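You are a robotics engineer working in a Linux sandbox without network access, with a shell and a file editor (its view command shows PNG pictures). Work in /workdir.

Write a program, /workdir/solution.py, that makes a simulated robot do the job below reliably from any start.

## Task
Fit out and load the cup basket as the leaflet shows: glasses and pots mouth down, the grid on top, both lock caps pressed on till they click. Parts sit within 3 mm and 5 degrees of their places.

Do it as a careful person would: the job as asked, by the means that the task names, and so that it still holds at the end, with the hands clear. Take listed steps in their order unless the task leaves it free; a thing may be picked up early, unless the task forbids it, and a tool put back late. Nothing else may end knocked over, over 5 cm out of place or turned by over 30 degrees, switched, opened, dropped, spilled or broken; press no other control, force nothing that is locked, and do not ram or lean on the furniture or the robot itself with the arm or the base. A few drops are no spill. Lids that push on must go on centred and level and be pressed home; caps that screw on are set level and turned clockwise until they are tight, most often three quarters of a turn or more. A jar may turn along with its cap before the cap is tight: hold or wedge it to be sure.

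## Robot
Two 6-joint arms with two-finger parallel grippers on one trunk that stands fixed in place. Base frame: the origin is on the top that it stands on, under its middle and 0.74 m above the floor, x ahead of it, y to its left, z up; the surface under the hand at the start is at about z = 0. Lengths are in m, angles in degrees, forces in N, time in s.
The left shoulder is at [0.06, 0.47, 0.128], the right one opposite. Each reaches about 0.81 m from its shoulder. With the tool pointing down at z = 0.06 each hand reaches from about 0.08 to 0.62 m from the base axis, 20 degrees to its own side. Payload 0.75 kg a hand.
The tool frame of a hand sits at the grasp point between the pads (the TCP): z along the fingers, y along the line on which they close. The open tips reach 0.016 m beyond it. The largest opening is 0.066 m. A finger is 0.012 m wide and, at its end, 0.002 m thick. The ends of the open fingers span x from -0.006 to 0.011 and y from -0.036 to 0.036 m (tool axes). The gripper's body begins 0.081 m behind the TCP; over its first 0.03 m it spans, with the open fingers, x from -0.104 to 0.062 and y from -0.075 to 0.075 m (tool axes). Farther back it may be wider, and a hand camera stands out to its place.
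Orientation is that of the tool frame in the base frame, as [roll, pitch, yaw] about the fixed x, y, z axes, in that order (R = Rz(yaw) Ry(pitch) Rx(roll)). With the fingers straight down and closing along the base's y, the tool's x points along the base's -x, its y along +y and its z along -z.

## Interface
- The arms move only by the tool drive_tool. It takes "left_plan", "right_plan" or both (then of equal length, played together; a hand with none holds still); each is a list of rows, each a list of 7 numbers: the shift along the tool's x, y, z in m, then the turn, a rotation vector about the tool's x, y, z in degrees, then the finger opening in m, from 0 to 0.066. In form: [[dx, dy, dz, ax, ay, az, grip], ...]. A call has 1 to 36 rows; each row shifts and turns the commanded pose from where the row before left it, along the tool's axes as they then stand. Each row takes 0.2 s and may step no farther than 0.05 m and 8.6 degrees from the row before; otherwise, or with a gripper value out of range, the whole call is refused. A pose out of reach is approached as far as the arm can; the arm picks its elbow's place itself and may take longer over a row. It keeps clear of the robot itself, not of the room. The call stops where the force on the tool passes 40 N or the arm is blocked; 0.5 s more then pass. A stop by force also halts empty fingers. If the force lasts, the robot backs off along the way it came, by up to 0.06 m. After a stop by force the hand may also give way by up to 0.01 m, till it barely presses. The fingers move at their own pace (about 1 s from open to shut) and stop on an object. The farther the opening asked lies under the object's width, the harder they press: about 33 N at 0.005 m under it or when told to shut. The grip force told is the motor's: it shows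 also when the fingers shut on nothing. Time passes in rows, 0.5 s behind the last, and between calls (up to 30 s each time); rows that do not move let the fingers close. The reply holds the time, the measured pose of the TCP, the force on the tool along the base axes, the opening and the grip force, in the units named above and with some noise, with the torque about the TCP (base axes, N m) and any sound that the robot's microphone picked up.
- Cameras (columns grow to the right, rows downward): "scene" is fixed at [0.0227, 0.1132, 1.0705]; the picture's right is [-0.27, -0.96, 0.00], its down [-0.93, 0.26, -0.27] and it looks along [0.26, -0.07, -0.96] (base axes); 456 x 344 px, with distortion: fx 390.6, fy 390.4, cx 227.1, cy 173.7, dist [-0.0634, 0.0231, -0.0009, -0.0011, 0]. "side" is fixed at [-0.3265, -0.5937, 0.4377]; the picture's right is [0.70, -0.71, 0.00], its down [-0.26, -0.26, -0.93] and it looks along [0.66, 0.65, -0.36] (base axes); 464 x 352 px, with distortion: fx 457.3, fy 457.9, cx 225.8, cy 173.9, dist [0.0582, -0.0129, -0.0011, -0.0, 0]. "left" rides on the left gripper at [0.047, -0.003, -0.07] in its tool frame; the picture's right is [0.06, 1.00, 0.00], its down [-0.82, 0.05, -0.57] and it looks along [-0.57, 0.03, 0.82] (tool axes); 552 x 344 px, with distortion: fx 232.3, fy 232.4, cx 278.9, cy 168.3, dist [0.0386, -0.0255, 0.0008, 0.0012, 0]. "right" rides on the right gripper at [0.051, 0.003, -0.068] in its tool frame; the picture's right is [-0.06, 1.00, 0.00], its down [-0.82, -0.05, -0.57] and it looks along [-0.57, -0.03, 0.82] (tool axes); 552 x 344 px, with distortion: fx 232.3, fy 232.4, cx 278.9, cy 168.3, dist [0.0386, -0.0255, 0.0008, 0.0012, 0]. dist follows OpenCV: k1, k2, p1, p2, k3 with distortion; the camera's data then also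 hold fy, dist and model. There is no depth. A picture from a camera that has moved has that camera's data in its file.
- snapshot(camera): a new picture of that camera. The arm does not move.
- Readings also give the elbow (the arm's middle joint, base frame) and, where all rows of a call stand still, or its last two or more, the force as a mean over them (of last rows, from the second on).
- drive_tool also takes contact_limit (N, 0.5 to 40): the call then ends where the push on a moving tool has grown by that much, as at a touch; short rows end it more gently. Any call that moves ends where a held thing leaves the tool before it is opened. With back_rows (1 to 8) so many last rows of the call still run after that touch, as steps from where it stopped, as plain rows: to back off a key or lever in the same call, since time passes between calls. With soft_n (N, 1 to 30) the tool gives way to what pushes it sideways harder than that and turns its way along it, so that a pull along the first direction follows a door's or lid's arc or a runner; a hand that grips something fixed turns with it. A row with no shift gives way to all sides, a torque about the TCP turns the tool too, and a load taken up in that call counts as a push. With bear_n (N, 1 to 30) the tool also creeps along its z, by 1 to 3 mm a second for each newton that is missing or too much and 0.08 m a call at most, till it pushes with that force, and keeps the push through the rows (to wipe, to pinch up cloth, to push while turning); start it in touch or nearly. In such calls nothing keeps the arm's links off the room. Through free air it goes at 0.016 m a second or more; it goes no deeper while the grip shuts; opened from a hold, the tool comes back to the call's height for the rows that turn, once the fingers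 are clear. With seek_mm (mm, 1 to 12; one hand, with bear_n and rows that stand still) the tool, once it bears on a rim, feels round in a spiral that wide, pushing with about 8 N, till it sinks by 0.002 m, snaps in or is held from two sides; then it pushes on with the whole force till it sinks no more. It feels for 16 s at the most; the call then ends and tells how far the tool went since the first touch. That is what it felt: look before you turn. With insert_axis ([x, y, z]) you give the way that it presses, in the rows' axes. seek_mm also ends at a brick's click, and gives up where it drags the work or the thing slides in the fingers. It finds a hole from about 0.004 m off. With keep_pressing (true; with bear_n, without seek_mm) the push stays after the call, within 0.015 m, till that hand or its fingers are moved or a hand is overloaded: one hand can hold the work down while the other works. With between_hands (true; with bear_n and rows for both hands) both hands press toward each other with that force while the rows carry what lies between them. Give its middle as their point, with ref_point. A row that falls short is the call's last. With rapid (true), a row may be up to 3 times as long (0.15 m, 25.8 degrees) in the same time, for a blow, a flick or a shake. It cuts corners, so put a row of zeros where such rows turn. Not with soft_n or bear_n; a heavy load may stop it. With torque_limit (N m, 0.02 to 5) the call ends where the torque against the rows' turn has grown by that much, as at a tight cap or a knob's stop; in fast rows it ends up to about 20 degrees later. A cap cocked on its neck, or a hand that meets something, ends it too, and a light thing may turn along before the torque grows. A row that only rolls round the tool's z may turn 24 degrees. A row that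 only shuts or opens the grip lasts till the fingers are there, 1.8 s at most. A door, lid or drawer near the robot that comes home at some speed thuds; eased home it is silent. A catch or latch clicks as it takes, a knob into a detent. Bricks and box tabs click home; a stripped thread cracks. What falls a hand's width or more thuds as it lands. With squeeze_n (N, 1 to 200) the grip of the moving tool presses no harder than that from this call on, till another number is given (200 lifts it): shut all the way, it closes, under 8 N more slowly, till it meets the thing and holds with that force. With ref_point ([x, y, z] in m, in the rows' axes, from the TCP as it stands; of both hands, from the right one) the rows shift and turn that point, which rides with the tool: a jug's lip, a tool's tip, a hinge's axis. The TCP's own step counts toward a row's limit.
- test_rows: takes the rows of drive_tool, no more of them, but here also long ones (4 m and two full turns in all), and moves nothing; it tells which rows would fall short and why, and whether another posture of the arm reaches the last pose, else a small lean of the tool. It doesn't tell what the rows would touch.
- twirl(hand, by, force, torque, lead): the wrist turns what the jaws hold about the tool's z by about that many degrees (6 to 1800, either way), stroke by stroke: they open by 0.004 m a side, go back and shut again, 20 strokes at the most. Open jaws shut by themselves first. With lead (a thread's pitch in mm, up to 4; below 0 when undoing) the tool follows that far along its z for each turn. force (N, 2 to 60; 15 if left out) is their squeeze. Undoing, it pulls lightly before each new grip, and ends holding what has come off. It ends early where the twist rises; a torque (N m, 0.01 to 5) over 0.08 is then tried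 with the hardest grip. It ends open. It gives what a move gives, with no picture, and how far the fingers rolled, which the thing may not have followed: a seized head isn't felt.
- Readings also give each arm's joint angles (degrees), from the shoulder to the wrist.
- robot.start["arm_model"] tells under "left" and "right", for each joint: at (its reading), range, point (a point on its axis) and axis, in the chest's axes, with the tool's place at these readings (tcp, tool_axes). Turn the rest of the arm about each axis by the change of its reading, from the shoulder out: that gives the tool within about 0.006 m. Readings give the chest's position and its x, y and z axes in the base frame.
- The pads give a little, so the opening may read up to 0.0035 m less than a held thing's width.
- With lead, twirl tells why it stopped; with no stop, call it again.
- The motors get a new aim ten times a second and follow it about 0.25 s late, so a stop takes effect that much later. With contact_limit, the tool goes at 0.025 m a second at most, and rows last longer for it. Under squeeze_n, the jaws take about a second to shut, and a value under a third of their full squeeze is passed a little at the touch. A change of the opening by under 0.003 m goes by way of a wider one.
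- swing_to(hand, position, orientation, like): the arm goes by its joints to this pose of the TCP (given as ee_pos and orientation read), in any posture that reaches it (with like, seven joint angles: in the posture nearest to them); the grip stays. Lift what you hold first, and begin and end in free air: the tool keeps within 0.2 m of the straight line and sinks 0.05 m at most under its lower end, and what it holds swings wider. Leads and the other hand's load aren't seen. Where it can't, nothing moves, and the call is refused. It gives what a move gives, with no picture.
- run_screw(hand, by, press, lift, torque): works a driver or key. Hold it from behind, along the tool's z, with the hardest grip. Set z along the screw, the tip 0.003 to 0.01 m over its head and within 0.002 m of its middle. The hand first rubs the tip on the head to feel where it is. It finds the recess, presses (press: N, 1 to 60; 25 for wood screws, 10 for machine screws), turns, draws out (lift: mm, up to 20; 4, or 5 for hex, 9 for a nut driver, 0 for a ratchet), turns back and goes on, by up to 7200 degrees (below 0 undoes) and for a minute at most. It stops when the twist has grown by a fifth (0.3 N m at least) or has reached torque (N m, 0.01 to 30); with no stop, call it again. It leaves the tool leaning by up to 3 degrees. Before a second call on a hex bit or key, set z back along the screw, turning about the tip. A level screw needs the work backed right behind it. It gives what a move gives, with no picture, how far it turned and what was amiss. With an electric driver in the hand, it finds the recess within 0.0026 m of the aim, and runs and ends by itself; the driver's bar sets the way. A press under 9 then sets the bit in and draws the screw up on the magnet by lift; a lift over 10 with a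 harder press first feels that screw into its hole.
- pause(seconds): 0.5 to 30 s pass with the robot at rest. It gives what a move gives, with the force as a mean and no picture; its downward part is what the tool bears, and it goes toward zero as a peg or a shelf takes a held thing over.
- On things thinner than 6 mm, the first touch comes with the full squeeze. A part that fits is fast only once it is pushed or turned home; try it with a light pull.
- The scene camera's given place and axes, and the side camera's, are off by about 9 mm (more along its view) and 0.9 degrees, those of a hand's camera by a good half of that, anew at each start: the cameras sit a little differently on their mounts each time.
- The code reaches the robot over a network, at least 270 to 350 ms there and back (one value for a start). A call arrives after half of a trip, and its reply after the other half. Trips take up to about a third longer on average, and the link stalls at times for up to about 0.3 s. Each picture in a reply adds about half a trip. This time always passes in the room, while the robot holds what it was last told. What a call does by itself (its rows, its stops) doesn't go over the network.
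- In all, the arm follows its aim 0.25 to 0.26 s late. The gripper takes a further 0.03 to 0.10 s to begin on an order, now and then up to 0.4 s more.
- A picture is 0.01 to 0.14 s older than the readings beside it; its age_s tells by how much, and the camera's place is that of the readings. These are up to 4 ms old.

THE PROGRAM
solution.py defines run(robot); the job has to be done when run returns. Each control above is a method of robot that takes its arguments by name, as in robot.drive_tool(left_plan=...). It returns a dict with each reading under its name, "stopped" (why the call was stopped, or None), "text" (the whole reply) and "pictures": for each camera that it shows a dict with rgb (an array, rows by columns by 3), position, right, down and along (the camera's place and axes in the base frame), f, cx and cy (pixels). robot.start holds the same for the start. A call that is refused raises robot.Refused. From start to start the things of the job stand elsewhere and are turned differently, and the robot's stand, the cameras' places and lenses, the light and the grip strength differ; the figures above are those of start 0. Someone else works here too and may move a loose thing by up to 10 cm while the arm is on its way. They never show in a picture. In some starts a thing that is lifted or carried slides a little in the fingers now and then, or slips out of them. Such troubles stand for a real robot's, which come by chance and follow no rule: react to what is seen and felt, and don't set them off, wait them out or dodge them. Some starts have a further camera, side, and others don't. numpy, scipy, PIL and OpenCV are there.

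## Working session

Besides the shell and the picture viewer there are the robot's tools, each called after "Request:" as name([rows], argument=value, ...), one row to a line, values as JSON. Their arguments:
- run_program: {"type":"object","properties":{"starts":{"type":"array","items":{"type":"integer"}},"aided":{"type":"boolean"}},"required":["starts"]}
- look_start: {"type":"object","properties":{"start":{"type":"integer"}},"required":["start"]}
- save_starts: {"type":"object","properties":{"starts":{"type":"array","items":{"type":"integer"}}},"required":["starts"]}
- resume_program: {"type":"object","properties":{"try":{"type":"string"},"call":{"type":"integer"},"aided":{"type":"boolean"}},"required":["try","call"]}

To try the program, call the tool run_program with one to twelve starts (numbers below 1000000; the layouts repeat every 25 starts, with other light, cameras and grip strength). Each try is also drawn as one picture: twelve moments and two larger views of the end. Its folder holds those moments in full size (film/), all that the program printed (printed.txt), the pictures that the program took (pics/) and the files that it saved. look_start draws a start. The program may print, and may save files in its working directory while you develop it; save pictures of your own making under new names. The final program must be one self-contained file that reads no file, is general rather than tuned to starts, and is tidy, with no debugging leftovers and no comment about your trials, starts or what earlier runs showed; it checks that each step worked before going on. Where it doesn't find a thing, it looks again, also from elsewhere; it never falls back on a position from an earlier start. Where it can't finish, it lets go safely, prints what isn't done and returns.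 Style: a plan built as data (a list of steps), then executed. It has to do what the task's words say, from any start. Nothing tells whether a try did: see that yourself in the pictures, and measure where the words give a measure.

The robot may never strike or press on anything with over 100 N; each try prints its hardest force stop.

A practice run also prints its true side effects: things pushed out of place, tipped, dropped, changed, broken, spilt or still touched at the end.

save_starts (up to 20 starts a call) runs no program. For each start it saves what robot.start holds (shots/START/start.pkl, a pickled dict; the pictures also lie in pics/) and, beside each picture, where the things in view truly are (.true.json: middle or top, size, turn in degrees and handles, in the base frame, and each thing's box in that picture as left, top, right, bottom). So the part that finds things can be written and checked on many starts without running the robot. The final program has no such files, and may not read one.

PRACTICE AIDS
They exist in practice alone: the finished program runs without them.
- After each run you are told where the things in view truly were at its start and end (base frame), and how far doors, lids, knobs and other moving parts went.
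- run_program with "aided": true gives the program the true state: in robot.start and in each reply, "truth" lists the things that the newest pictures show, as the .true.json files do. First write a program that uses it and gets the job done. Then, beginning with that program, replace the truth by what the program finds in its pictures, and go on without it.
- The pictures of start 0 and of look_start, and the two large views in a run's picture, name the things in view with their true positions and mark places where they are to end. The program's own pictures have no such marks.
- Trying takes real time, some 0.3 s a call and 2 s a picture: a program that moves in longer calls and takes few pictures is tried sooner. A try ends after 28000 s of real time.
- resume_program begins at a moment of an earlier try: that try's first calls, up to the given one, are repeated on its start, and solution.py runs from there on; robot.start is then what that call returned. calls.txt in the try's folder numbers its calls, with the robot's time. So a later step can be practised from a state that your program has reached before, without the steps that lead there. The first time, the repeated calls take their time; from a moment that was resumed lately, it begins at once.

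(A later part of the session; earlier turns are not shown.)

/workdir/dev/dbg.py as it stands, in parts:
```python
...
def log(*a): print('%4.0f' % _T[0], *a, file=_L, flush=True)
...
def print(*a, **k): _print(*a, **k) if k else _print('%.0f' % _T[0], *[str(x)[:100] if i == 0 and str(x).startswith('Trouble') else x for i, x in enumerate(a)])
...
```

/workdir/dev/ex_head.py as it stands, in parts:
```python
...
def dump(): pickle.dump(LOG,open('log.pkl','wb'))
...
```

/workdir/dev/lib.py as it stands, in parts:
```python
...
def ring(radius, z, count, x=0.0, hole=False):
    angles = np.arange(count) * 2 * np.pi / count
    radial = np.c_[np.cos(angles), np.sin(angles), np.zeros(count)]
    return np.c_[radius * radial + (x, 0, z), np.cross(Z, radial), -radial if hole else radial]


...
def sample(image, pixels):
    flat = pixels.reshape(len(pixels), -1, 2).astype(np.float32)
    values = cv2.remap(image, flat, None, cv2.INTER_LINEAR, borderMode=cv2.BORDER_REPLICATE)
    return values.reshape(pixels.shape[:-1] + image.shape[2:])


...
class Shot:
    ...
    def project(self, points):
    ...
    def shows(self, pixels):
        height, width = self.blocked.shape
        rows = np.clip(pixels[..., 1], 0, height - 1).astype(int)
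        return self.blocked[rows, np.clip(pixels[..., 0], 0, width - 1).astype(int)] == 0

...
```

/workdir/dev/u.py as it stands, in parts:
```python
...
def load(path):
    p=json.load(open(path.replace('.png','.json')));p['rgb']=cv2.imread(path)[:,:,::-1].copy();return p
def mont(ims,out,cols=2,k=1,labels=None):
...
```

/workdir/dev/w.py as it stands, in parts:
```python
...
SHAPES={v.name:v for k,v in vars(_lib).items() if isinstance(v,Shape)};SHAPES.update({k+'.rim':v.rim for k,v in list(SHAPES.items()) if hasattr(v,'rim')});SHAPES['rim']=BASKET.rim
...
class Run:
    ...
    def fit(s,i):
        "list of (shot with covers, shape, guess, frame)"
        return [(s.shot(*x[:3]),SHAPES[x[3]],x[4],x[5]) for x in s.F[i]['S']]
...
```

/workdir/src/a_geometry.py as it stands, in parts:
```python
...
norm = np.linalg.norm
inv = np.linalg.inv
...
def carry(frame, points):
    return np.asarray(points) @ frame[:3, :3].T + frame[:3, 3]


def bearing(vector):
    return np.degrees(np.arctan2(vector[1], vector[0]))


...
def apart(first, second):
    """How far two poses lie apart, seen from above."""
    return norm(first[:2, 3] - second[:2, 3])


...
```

View /workdir/runs/025_start41/film.png

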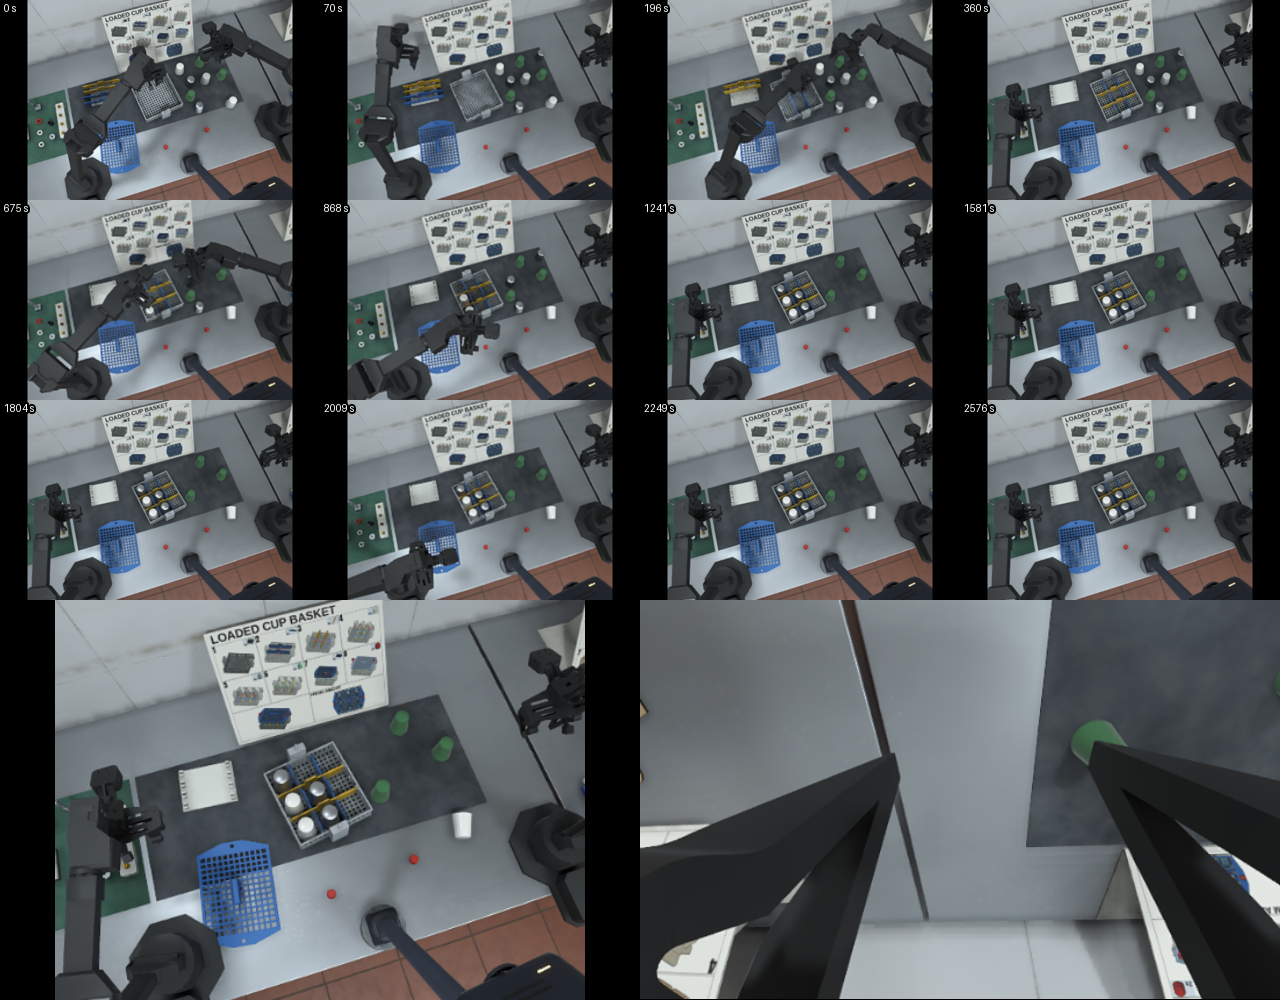

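```bash
cd /workdir && cat > dev/pots.py <<'E'
from w import *
D=[]
for s in (17,5,8,9,10,12,14,15,4,3,6):
    R=Run('024_start%d'%s);picks=[]
    for i,f in enumerate(R.F):
        n=f['S'][-1][3]
        if 'pot' in n and f['who']=='grasp' and f['S'][-1][6]>20 and R.F[i-1]['who']!='grasp': picks.append((n,f['S'][0][5],f['t']))
    for i,f in enumerate(R.F):
        n=f['S'][-1][3];w=f['who']
        if 'pot' not in n: continue
        if w=='detect' and f['S'][0][6]>.5*f['S'][0][7]:
            m=[p for p in picks if apart(p[1],f['S'][0][5])<10 and p[2]>f['t']]
            if not m: continue
            L=R.fit(i);n=m[0][0]
        elif w=='grasp' and (R.F[i-1]['who']!='grasp' or f['slack'][0]<1) and f['S'][-1][6]>20: L=R.fit(i);w+='2' if f['slack'][0]<1 else '1'
        elif w=='check' and R.F[i-1]['who']==w: L=R.fit(i)[1:]
        else: continue
        for sh,_,g,fr in L:
            top=np.array([ring(r,SHAPES[n].height-.5,24)[:,:3] for r in (3,6,9,12,14.5)])
            az=np.radians(bearing(carry(inv(fr),sh.eye))+np.arange(-60,61,15))
            side=np.array([[((23.5-z*.09)*np.cos(a),(23.5-z*.09)*np.sin(a),z) for a in az] for z in (10,20,30,40,48)])
            out=ring(36,0,24)[:,:3]
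            g=lambda P:np.where(sh.shows(sh.project(carry(fr,P)))[...,None],sample(sh.rgb,sh.project(carry(fr,P))),np.nan)
            u=sh.project(carry(fr,SHAPES[n].cloud));c=(u.min(0)+u.max(0))/2;S=int(np.ptp(u,axis=0).max()*1.2)
            crop=cv2.resize(cv2.getRectSubPix(sh.picture['rgb'],(S,S),tuple(map(float,c))),(80,80))[::-1,::-1]
            grey=sh.rgb.mean(2)[sh.blocked==0]
            D.append(dict(s=s,i=i,w=w,n=n,top=g(top),side=g(side),out=g(out),crop=crop,pct=np.percentile(grey,(10,50,90,99)),eye=carry(inv(fr),sh.eye)))
pickle.dump(D,open('dev/pots.pkl','wb'));print(len(D))
rng=np.random.default_rng(0);ims=[]
for w in('detect','grasp1','grasp2'):
    for n in('cream pot','sauce pot'):
        X=[d for d in D if d['w']==w and d['n']==n];print(w,n,len(X));ims+=[X[k]['crop'] for k in rng.choice(len(X),36 if w=='detect' else 18,replace=False)]
mont(ims,'v/a.png',18)
E
./py dev/pots.py
```

```text
452
detect cream pot 76
detect sauce pot 85
grasp1 cream pot 39
grasp1 sauce pot 38
grasp2 cream pot 38
grasp2 sauce pot 34
```

View /workdir/v/a.png

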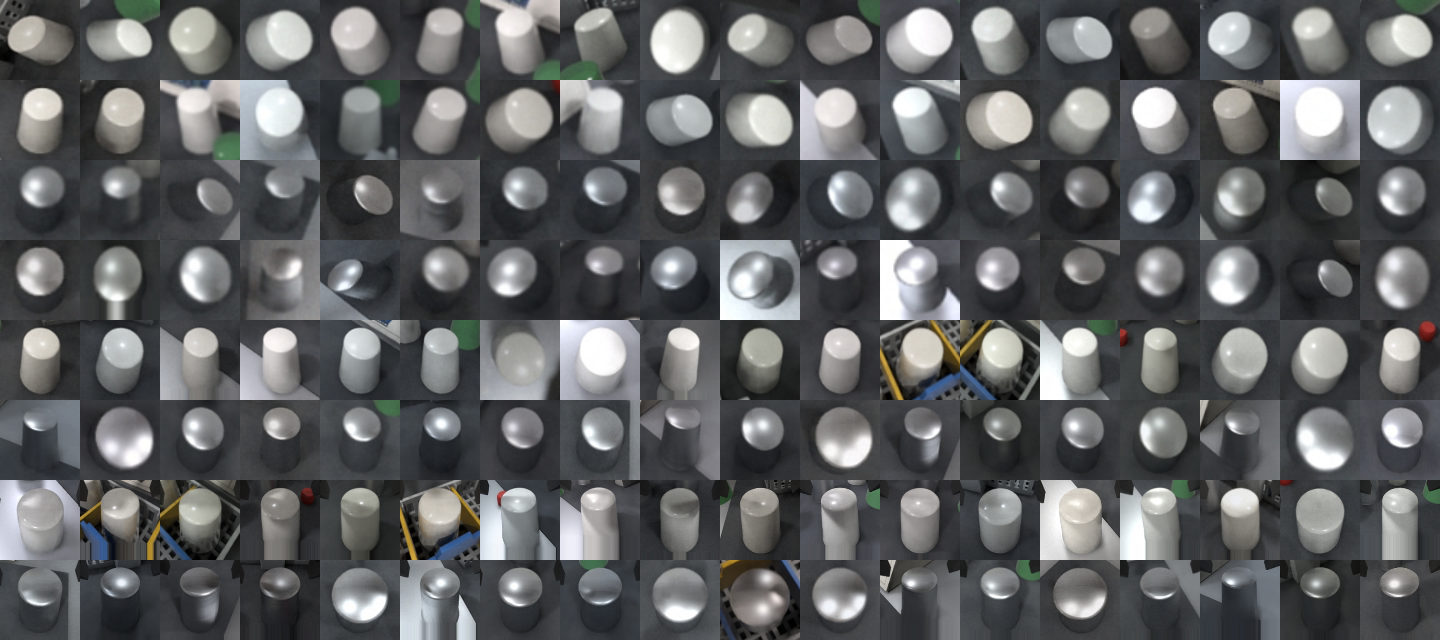

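```bash
cd /workdir && cat > dev/t.py <<'E'
from w import *
import warnings;warnings.simplefilter('ignore')
from scipy.optimize import minimize
D=pickle.load(open('dev/pots.pkl','rb'))
def feats(d):
    t=d['top'].mean(2);s=d['side'].mean(2);o=d['out'].mean(1)
    T=np.nanmedian(d['top'].reshape(-1,3),0);O=np.nanmedian(d['out'],0)
    p=np.nanpercentile(t,(10,25,50,75,90))
    vis=np.clip((norm(d['eye'][:2])+.09*d['eye'][2]-24)/norm(d['eye'])/.4,0,1)
    return [np.log(p[4]/p[0]),np.log(p[3]/p[1]),np.log(np.nanmedian(s)/np.nanmedian(o)),np.log(np.nanmedian(s)/p[2]),(T[0]-T[2])/T.mean(),np.log(p[1]/d['pct'][1]),np.log(p[1]/d['pct'][3]),vis]
F=np.array([feats(d) for d in D]);y=np.array([d['n']=='cream pot' for d in D]);W=np.array([d['w'] for d in D])
N='patch90 patch75 side/out side/top tint top/med top/99 vis'.split()
for w in('detect','grasp1','grasp2','check'):
    print(w)
    for k in range(7): print('  %-9s'%N[k],np.nanpercentile(F[(W==w)&y,k],(0,5,50,95,100)),np.nanpercentile(F[(W==w)&~y,k],(0,5,50,95,100)))
ok=~np.isnan(F).any(1)&(W!='check')
G=F.copy();G[:,:2]=np.log(G[:,:2]+.02)
for ks in([0,2],[1,2],[0,2,4],[1,2,4],[1,2,3,4],[0,3,4],[1,2,3],[1,2,4,6]):
    X=np.c_[G[ok][:,ks],np.ones(ok.sum())];sg=2*y[ok]-1;sd=np.r_[X[:,:-1].std(0),0]
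    r=minimize(lambda b:np.logaddexp(0,-sg*(X@b)).sum()+.3*((b*sd)**2).sum(),np.zeros(len(ks)+1));m=sg*(X@r.x)
    o=np.argsort(m)[:6];print([N[k] for k in ks],r.x,m[o],W[ok][o])
E
./py dev/t.py
```

```text
detect
  patch90   [0.01 0.05 0.09 0.14 0.15] [0.17 0.22 0.52 0.72 0.91]
  patch75   [0.   0.02 0.04 0.08 0.08] [0.04 0.07 0.27 0.43 0.48]
  side/out  [-0.43 -0.07  0.74  0.9   0.99] [-0.91 -0.58 -0.3  -0.04  0.32]
  side/top  [-1.16 -0.79 -0.53 -0.31 -0.21] [-1.67 -1.58 -1.11 -0.67 -0.19]
  tint      [0.01 0.04 0.07 0.09 0.09] [-0.01 -0.01  0.01  0.04  0.05]
  top/med   [0.32 0.43 0.59 0.87 1.03] [-0.29 -0.01  0.16  0.37  0.64]
  top/99    [-0.45 -0.29 -0.13 -0.    0.03] [-1.05 -0.82 -0.58 -0.38 -0.36]
grasp1
  patch90   [0.   0.04 0.09 0.19 0.24] [0.27 0.38 0.51 0.8  1.06]
  patch75   [0.   0.01 0.05 0.1  0.12] [0.09 0.13 0.27 0.51 0.61]
  side/out  [-0.42 -0.3   0.65  0.84  0.91] [-0.79 -0.62 -0.31  0.17  0.9 ]
  side/top  [-0.82 -0.77 -0.47 -0.3  -0.26] [-1.56 -1.35 -1.04 -0.43  0.1 ]
  tint      [0.01 0.02 0.06 0.08 0.08] [-0.02 -0.01  0.02  0.04  0.05]
  top/med   [0.46 0.49 0.69 0.97 1.1 ] [-0.03 -0.01  0.32  0.59  0.7 ]
  top/99    [-0.35 -0.29 -0.1  -0.    0.06] [-1.08 -0.79 -0.6  -0.45 -0.38]
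grasp2
  patch90   [0.09 0.1  0.23 0.39 0.43] [0.27 0.28 0.59 0.89 0.96]
  patch75   [0.03 0.04 0.11 0.2  0.22] [0.13 0.13 0.26 0.43 0.5 ]
  side/out  [-0.3  -0.2   0.38  0.78  0.88] [-0.68 -0.57 -0.28 -0.02  0.41]
  side/top  [-0.7  -0.68 -0.39 -0.1   0.11] [-1.43 -1.25 -0.91 -0.31  0.02]
  tint      [-0.    0.02  0.07  0.09  0.09] [-0.    0.01  0.03  0.06  0.06]
  top/med   [0.16 0.18 0.72 0.93 1.07] [-0.08 -0.07  0.37  0.63  0.68]
  top/99    [-0.77 -0.48 -0.32 -0.17 -0.02] [-0.89 -0.84 -0.61 -0.48 -0.46]
check
  patch90   [0.   0.06 0.16 0.44 2.16] [0.08 0.2  0.43 0.79 1.43]
  patch75   [0.   0.02 0.07 0.22 2.02] [0.03 0.11 0.22 0.4  1.31]
  side/out  [-0.52 -0.32  0.1   0.4   0.71] [-0.73 -0.69 -0.24  0.17  0.71]
  side/top  [-0.96 -0.84 -0.66 -0.17  1.35] [-1.07 -0.96 -0.74 -0.33 -0.1 ]
  tint      [-0.09 -0.01  0.04  0.07  0.08] [-0.04 -0.03 -0.    0.02  0.03]
  top/med   [-1.37  0.34  0.72  1.02  1.15] [-1.1  -0.14  0.18  0.48  0.61]
  top/99    [-2.14 -0.33 -0.12  0.04  0.06] [-1.92 -0.91 -0.67 -0.51 -0.5 ]
['patch90', 'side/out'] [-4.63  5.88 -5.47] [-1.6  -1.15 -1.1  -0.67 -0.65 -0.36] ['grasp2' 'grasp2' 'grasp2' 'grasp2' 'grasp2' 'detect']
['patch75', 'side/out'] [-3.55  5.95 -6.83] [-2.36 -2.3  -2.09 -1.73 -1.47 -1.23] ['grasp2' 'grasp2' 'grasp2' 'grasp2' 'detect' 'grasp2']
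['patch90', 'side/out', 'tint'] [-3.97  4.75 48.44 -6.65] [-3.32 -1.58 -0.84 -0.73 -0.03  0.14] ['grasp2' 'grasp2' 'detect' 'grasp2' 'grasp2' 'detect']
['patch75', 'side/out', 'tint'] [-3.2   4.8  61.06 -8.59] [-3.94 -1.98 -1.51 -0.81 -0.63 -0.6 ] ['grasp2' 'detect' 'grasp2' 'grasp2' 'grasp1' 'grasp1']
['patch75', 'side/out', 'side/top', 'tint'] [-3.61  3.07  4.23 49.52 -6.  ] [-3.16 -1.2  -0.9  -0.87 -0.83 -0.53] ['grasp2' 'grasp1' 'grasp1' 'grasp2' 'detect' 'grasp1']
['patch90', 'side/top', 'tint'] [-4.45  5.41 49.21 -3.64] [-2.52 -0.85 -0.13 -0.11 -0.07  0.13] ['grasp2' 'grasp1' 'grasp2' 'grasp1' 'grasp2' 'detect']
['patch75', 'side/out', 'side/top'] [-3.89  4.08  5.03 -4.2 ] [-2.23 -1.78 -1.56 -1.35 -1.05 -0.83] ['grasp2' 'grasp1' 'grasp2' 'detect' 'detect' 'grasp2']
['patch75', 'side/out', 'tint', 'top/99'] [-1.79  4.35 55.12 12.32  0.2 ] [-0.64  0.08  0.16  1.12  1.55  1.79] ['grasp2' 'grasp2' 'grasp2' 'grasp2' 'grasp1' 'grasp2']
```

```bash
cd /workdir && wc -l src/*.py && cat src/a_geometry.py src/b_shapes.py
```

```text
   95 src/a_geometry.py
  222 src/b_shapes.py
  279 src/c_vision.py
  209 src/d_arm.py
  113 src/e_planner.py
  287 src/f_bench.py
  422 src/g_job.py
 1627 total
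"""Fit out and load the cup basket as its leaflet shows.

Every part has an edge model that is fitted to the pictures. The arms first calibrate
themselves on the basket. Each step of PLAN then finds a part, picks it up, measures how it
sits in the fingers, sets it in its place and checks it there.

Lengths are in mm. A pose is a 4 x 4 matrix; a twist is a shift (mm) and a turn (mrad).
"""
import contextlib
import copy
import functools
import itertools
from collections import namedtuple

import cv2
import numpy as np
from scipy.optimize import least_squares
from scipy.spatial.transform import Rotation

cv2.setNumThreads(1)


class Trouble(Exception):
    """Something did not go as planned; the step has to be looked at anew."""


# ---------------------------------------------------------------- poses

norm = np.linalg.norm
inv = np.linalg.inv
X, Y, Z = np.eye(3)


def pose(rotation, position=(0, 0, 0)):
    result = np.eye(4)
    result[:3, :3] = rotation
    result[:3, 3] = position
    return result


def shift(x=0.0, y=0.0, z=0.0):
    return pose(np.eye(3), (x, y, z))


def spin(vector):
    """The rotation matrix of a rotation vector in radians."""
    return cv2.Rodrigues(np.asarray(vector, float))[0]


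def turn(axis, degrees):
    return pose(spin(axis * np.radians(degrees)))


def from_twist(twist):
    return pose(spin(twist[3:] / 1000), twist[:3])


def to_twist(frame):
    return np.r_[frame[:3, 3], 1000 * Rotation.from_matrix(frame[:3, :3]).as_rotvec()]


def carry(frame, points):
    return np.asarray(points) @ frame[:3, :3].T + frame[:3, 3]


def bearing(vector):
    return np.degrees(np.arctan2(vector[1], vector[0]))


def wrapped(degrees, period=360):
    return (degrees + period / 2) % period - period / 2


def tilt(frame):
    return np.degrees(np.arccos(np.clip(frame[2, 2], -1, 1)))


def apart(first, second):
    """How far two poses lie apart, seen from above."""
    return norm(first[:2, 3] - second[:2, 3])


def levelled(frame, z):
    return shift(frame[0, 3], frame[1, 3], z) @ turn(Z, bearing(frame[:, 0]))


def swivelled(frame, degrees):
    """The pose turned about the vertical through its own origin."""
    return pose(spin(Z * np.radians(degrees)) @ frame[:3, :3], frame[:3, 3])


def lattice(*axes):
    return np.array(list(itertools.product(*axes)), float)


# ---------------------------------------------------------------- shapes
# An edge table has a row per point: place, tangent, and the way out of the body.

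TABLE, RACK_TOP = 2.0, 7.0
FLOOR, RIM, POST_TOP, PIN_TOP, PIN_X, GRID_PLATE = 5.0, 41.6, 73.5, 92.0, 113.0, 6.0


def line(start, end, outward, spacing):
    start, end = np.array(start, float), np.array(end, float)
    length = norm(end - start)
    count = max(1, round(length / spacing))
    points = start + (np.arange(count)[:, None] + 0.5) / count * (end - start)
    return np.c_[points, np.tile(np.r_[(end - start) / length, outward], (count, 1))]


def border(corners, z, spacing, hole=False):
    """The edges of a level face whose corners run anticlockwise."""
    corners = [np.array([x, y, z]) for x, y in corners]
    return np.vstack([line(a, b, np.cross(b - a, -Z if hole else Z) / norm(b - a), spacing)
                      for a, b in zip(corners, corners[1:] + corners[:1])])


def oblong(half_x, half_y, x=0.0, y=0.0):
    return [(x + i * half_x, y + j * half_y) for i, j in ((1, 1), (-1, 1), (-1, -1), (1, -1))]


def ring(radius, z, count, x=0.0, hole=False):
    angles = np.arange(count) * 2 * np.pi / count
    radial = np.c_[np.cos(angles), np.sin(angles), np.zeros(count)]
    return np.c_[radius * radial + (x, 0, z), np.cross(Z, radial), -radial if hole else radial]


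def mesh(columns, rows, length, width, half_x, half_y, z):
    centres = lattice(((np.arange(columns) + 0.5) / columns - 0.5) * length,
                      ((np.arange(rows) + 0.5) / rows - 0.5) * width)
    return np.vstack([border(oblong(half_x, half_y, x, y), z, 20, hole=True) for x, y in centres])


def mirrored(boxes, axis):
    """The boxes (low corner, high corner) together with their mirror images."""
    boxes = np.array(boxes, float)
    return np.sort(np.concatenate([boxes, boxes * (1 - 2 * axis)]), axis=1)


# How a part is handled: the places for the pads, its width there, the opening to come with, how
# high over its place it may first touch, and how far off (x, y) it may be at that height.
Grip = namedtuple('Grip', 'points width opening entry play')


class Shape:
    """A kind of thing, with its origin under its middle.

    `outline` is the edge table it is searched by, `boxes` are the room it takes up, `turns` are
    the turns about its axis that leave it the same, and `rim` is the shape without its holes.
    """
    turns = (0, 180)

    def __init__(self, name, boxes, colour=None, outline=None, grip=None):
        self.name, self.colour, self.outline, self.grip = name, colour, outline, grip
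        self.boxes = np.array(boxes, float)
        self.height = self.boxes[:, 1, 2].max()
        spacing = 12 if self.height < 100 else 25
        self.cloud = np.vstack([
            lattice(*[np.linspace(a, b, 1 + int(np.ceil((b - a - 4) / spacing))) for a, b in zip(*box)])
            for box in self.boxes])
        self.corners = np.vstack([lattice(*box.T) for box in self.boxes])
        self.radius = norm(self.cloud[:, :2], axis=1).max()
        self.rim = self

    def edges(self, eye):
        """The edges that show from a point given in the shape's frame."""
        return self.outline


class Divider(Shape):
    """An upright plate with a grip tab and two half slots, open upward or downward."""

    def __init__(self, name, colour, half, slot, slots_up):
        def notch(z, way):
            return [(slot + way * x, z + way * depth)
                    for x, depth in ((-4.6, 0), (-2.6, 3), (-2.6, 16), (2.6, 16), (2.6, 3), (4.6, 0))]

        corners = [(half, 0), (half, 32)]
        corners = (corners + notch(32, -1) if slots_up else notch(0, 1) + corners) + [(18, 32), (14, 46)]
        corners += [(-x, z) for x, z in reversed(corners)]
        self.profile = border(corners, 0, 3.5)[:, [0, 2, 1, 3, 5, 4, 6, 8, 7]]
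        top = np.vstack([border(oblong((half - 18) / 2, 2, side * (half + 18) / 2), 32, 4) for side in (1, -1)])
        super().__init__(name, [((-half, -2, 0), (half, 2, 32)), ((-16, -2, 32), (16, 2, 46))],
                         colour, top, grip=Grip([(0, 0, 34)], 4, 20, 37, (0.6, 1.5)))

    def edges(self, eye):
        """A face seen at a grazing angle shows no colour, so it counts as turned away."""
        found = []
        for face in (Y, -Y):
            rows = self.profile + np.r_[2 * face, 0, 0, 0, face]
            sight = eye - rows[:, :3]
            facing = sight @ face > 0.2 * norm(sight, axis=1)
            found.append(rows[facing != ((sight * self.profile[:, 6:]).sum(1) > 0)])
        return np.vstack(found)


class Perforated(Shape):
    """A thing with a mesh of holes that lie `pitch` apart."""

    def __init__(self, name, boxes, colour, outline, holes, pitch, thickness, grip):
        super().__init__(name, boxes, colour, outline, grip)
        self.pitch, self.thickness, self.holes = pitch, thickness, []
        self.rim = copy.copy(self)
        self.holes = holes

    def edges(self, eye):
        """Where a side faces the eye, its lower edge bounds the colour."""
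        rows = np.vstack([self.outline, *self.holes])
        rows[((eye - rows[:, :3]) * rows[:, 6:]).sum(1) > 0, 2] -= self.thickness
        return rows


class Round(Shape):
    """A body with a profile of (radius, height) pairs.

    The outer `fade` mm of its sides show no colour. At the ring `crease`, its top stands out from its side.
    """
    turns = tuple(range(0, 360, 15))

    def __init__(self, name, colour, profile, fade, grip, crease=None):
        self.profile, self.fade, self.crease = profile, fade, crease
        foot, head, height = profile[0][0], profile[1][0], profile[-1][1]
        half = (foot + head) / 2
        super().__init__(name, [((-half, -half, 0), (half, half, height))], colour, ring(*profile[-2], 48), grip)
        self.cloud = np.vstack([ring(r, z, 16)[:, :3] for r, z in np.linspace((foot, 0), (head, height), 4)])
        self.radius = foot

    def edges(self, eye):
        found, facing_below = [], eye[2] < 0
        for (foot, low), (head, high) in zip(self.profile, self.profile[1:]):
            slope = (foot - head) / (high - low)
            rows = ring(foot, low, 48)
            facing = ((eye - rows[:, :3]) * (rows[:, 6:] + slope * Z)).sum(1) > 0
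            rows[:, 8] = slope if low else -1
            found.append(rows[facing != facing_below])
            facing_below = facing
            cosine = (foot - slope * (eye[2] - low)) / max(norm(eye[:2]), 1e-6)
            for side in (1, -1) if abs(cosine) < 0.7 and not low else ():
                radial = spin(Z * (np.arctan2(eye[1], eye[0]) + side * np.arccos(cosine)))[:, 0]
                found.append(line((foot - self.fade) * radial, (head - self.fade) * radial + high * Z, radial, foot / 6))
        if self.crease:
            rows = ring(*self.crease, 48)
            found.append(rows[((eye - rows[:, :3]) * rows[:, 6:]).sum(1) > 0])
        top = ring(*self.profile[-1], 48)
        top[:, 8] = 1
        return np.vstack(found + [top[facing_below != (eye[2] > self.height)]])


def finger_shape(opening):
    """The outlines of the fingers as the hand's camera sees them, in the tool frame."""
    strokes = (((-2.4, 0.25, 13), (-21.6, 5.62, -40), -Y), ((9.05, 3.03, 13), (18, 22.94, -32), X),
               ((6.1, -0.05, 15.65), (-0.9, -0.09, 15.56), -Y))
    one = np.vstack([line(a, b, outward, 2) for a, b, outward in strokes])
    one[:, 1] += opening / 2
    return Shape('fingers', [((0, 0, 900), (4, 4, 904))], 'dark', np.vstack([one, one * np.tile((1, -1, 1), 3)]))


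@functools.lru_cache(maxsize=None)
def hand_shape(opening):
    """The room that a hand takes up, in the tool frame."""
    finger = np.array([((-4, 0, 8), (11, 5, 16)), ((-7, 0, 0), (12, 9, 8)), ((-12, 1, -15), (15, 15, 0)),
                       ((-27, 3, -81), (28, 26, -15))]) + Y * opening / 2
    body = [((30, -18, -111), (62, 18, -64)), ((-45, -75, -150), (45, 75, -81)),
            ((-110, -32, -170), (0, 32, -81)), ((-40, -45, -240), (40, 45, -150))]
    return Shape('hand', np.concatenate([mirrored(finger, Y), body]))


def grid_shape(name, z, under=()):
    """The grid with its underside at that height, on top of some boxes."""
    top = z + GRID_PLATE
    boxes = [((-x, -y, z), (x, y, top)) for x, y in ((102, 88), (113, 58), (124, 28))]
    corners = [(124, -25), (124, 25), (102, 88), (-102, 88), (-124, 25), (-124, -25), (-102, -88), (102, -88)]
    holes = [mesh(14, 12, 188, 160, 4.47, 4.47, top)] + [ring(4.6, top, 16, x, True) for x in (PIN_X, -PIN_X)]
    return Perforated(name, [*boxes, ((-30, -7, z), (30, 7, z + 33)), *under], 'blue', border(corners, top, 4),
                      holes, (188 / 14, 160 / 12), GRID_PLATE, Grip([(0, 0, z + 17)], 14, 36, 19, (1, 1)))


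BASKET = Perforated(
    'basket',
    np.concatenate([mirrored([((-104, 94, 0), (104, 98, RIM))], Y),
                    mirrored([((100, -98, 0), (104, 98, RIM)), ((103, -22, 0), (122, 22, POST_TOP)),
                              ((PIN_X - 4, -4, POST_TOP), (PIN_X + 4, 4, PIN_TOP))], X)]),
    'pale',
    np.vstack([border(oblong(104, 98), RIM, 5), border(oblong(100, 94), RIM, 5, hole=True)]
              + [border(oblong(9.5, 22, x), POST_TOP, 4) for x in (112.5, -112.5)]),
    [mesh(18, 16, 200, 188, 3.3, 3.6, FLOOR)], (200 / 18, 188 / 16), 0,
    Grip([(PIN_X, 0, 58)], 44, 62, 10, (2, 2)))
GRID = grid_shape('grid', 0)
COVERED_BASKET = grid_shape('covered basket', POST_TOP, BASKET.boxes)
LONG_DIVIDER = Divider('long divider', 'blue', 99, 34, slots_up=True)
CROSS_DIVIDER = Divider('cross divider', 'yellow', 93, 32, slots_up=False)
CREAM_POT = Round('cream pot', 'grey', ((24, 0), (18.9, 54.5), (17.8, 57), (15.3, 58.1)), 0.1,
                  Grip([(0, 0, 43), (0, 0, 47)], 40.5, 58, 46, (1, 1)), crease=(18.65, 56.4))
SAUCE_POT = Round('sauce pot', 'grey', ((24, 0), (19, 53.2), (18.2, 55.2), (16.2, 56)), 0.35,
                  Grip([(0, 0, 43), (0, 0, 47)], 40.5, 58, 46, (1, 1)), crease=(18.9, 54.3))
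GLASS = Round('shot glass', 'green', ((24.1, 0), (17.15, 60.1), (16.75, 61.1), (15.75, 61.5)), 0.35,
              Grip([(0, 0, 46), (0, 0, 52)], 38.5, 58, 46, (1, 1)), crease=(17.25, 59.8))
CAP = Round('lock cap', 'red', ((10.9, 0), (10.9, 11.7), (9.1, 17.9)), 0.0, Grip([(0, 0, 11)], 21.5, 40, 13, (0.7, 0.7)))
LEAFLET = Shape('leaflet', [((-10, -218, 0), (-6, 218, 330))], 'paper',
                np.vstack([line((0, -210, 0), (0, 210, 0), -Z, 5)]
                          + [line(210 * side, 210 * side + 200 * Z, side, 5) for side in (Y, -Y)]))
LEAFLET_LEAN = 30
RACK = Shape('rack', [((-68, -22, -5), (68, 22, 14))])
MAST = Shape('mast', [((-50, -50, 0), (50, 50, 50)), ((-50, -30, 50), (30, 30, 400))])
ARM_BASE = Shape('arm base', [((-100, -95, 0), (95, 95, 20)), ((-60, -60, 20), (60, 60, 170))])
CUPS = (CREAM_POT, SAUCE_POT, GLASS)
DIVIDERS = (LONG_DIVIDER, CROSS_DIVIDER)
STOCK = {GRID: 1, LONG_DIVIDER: 2, CROSS_DIVIDER: 2, GLASS: 3, CREAM_POT: 3, SAUCE_POT: 3, CAP: 2}


class Thing:
    """A shape at a pose. Pictures bore out `support` of its edge points, which is the share `quality`."""

    def __init__(self, shape, frame, quality=1.0, support=0):
        self.shape, self.frame, self.quality, self.support = shape, frame, quality, support
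```

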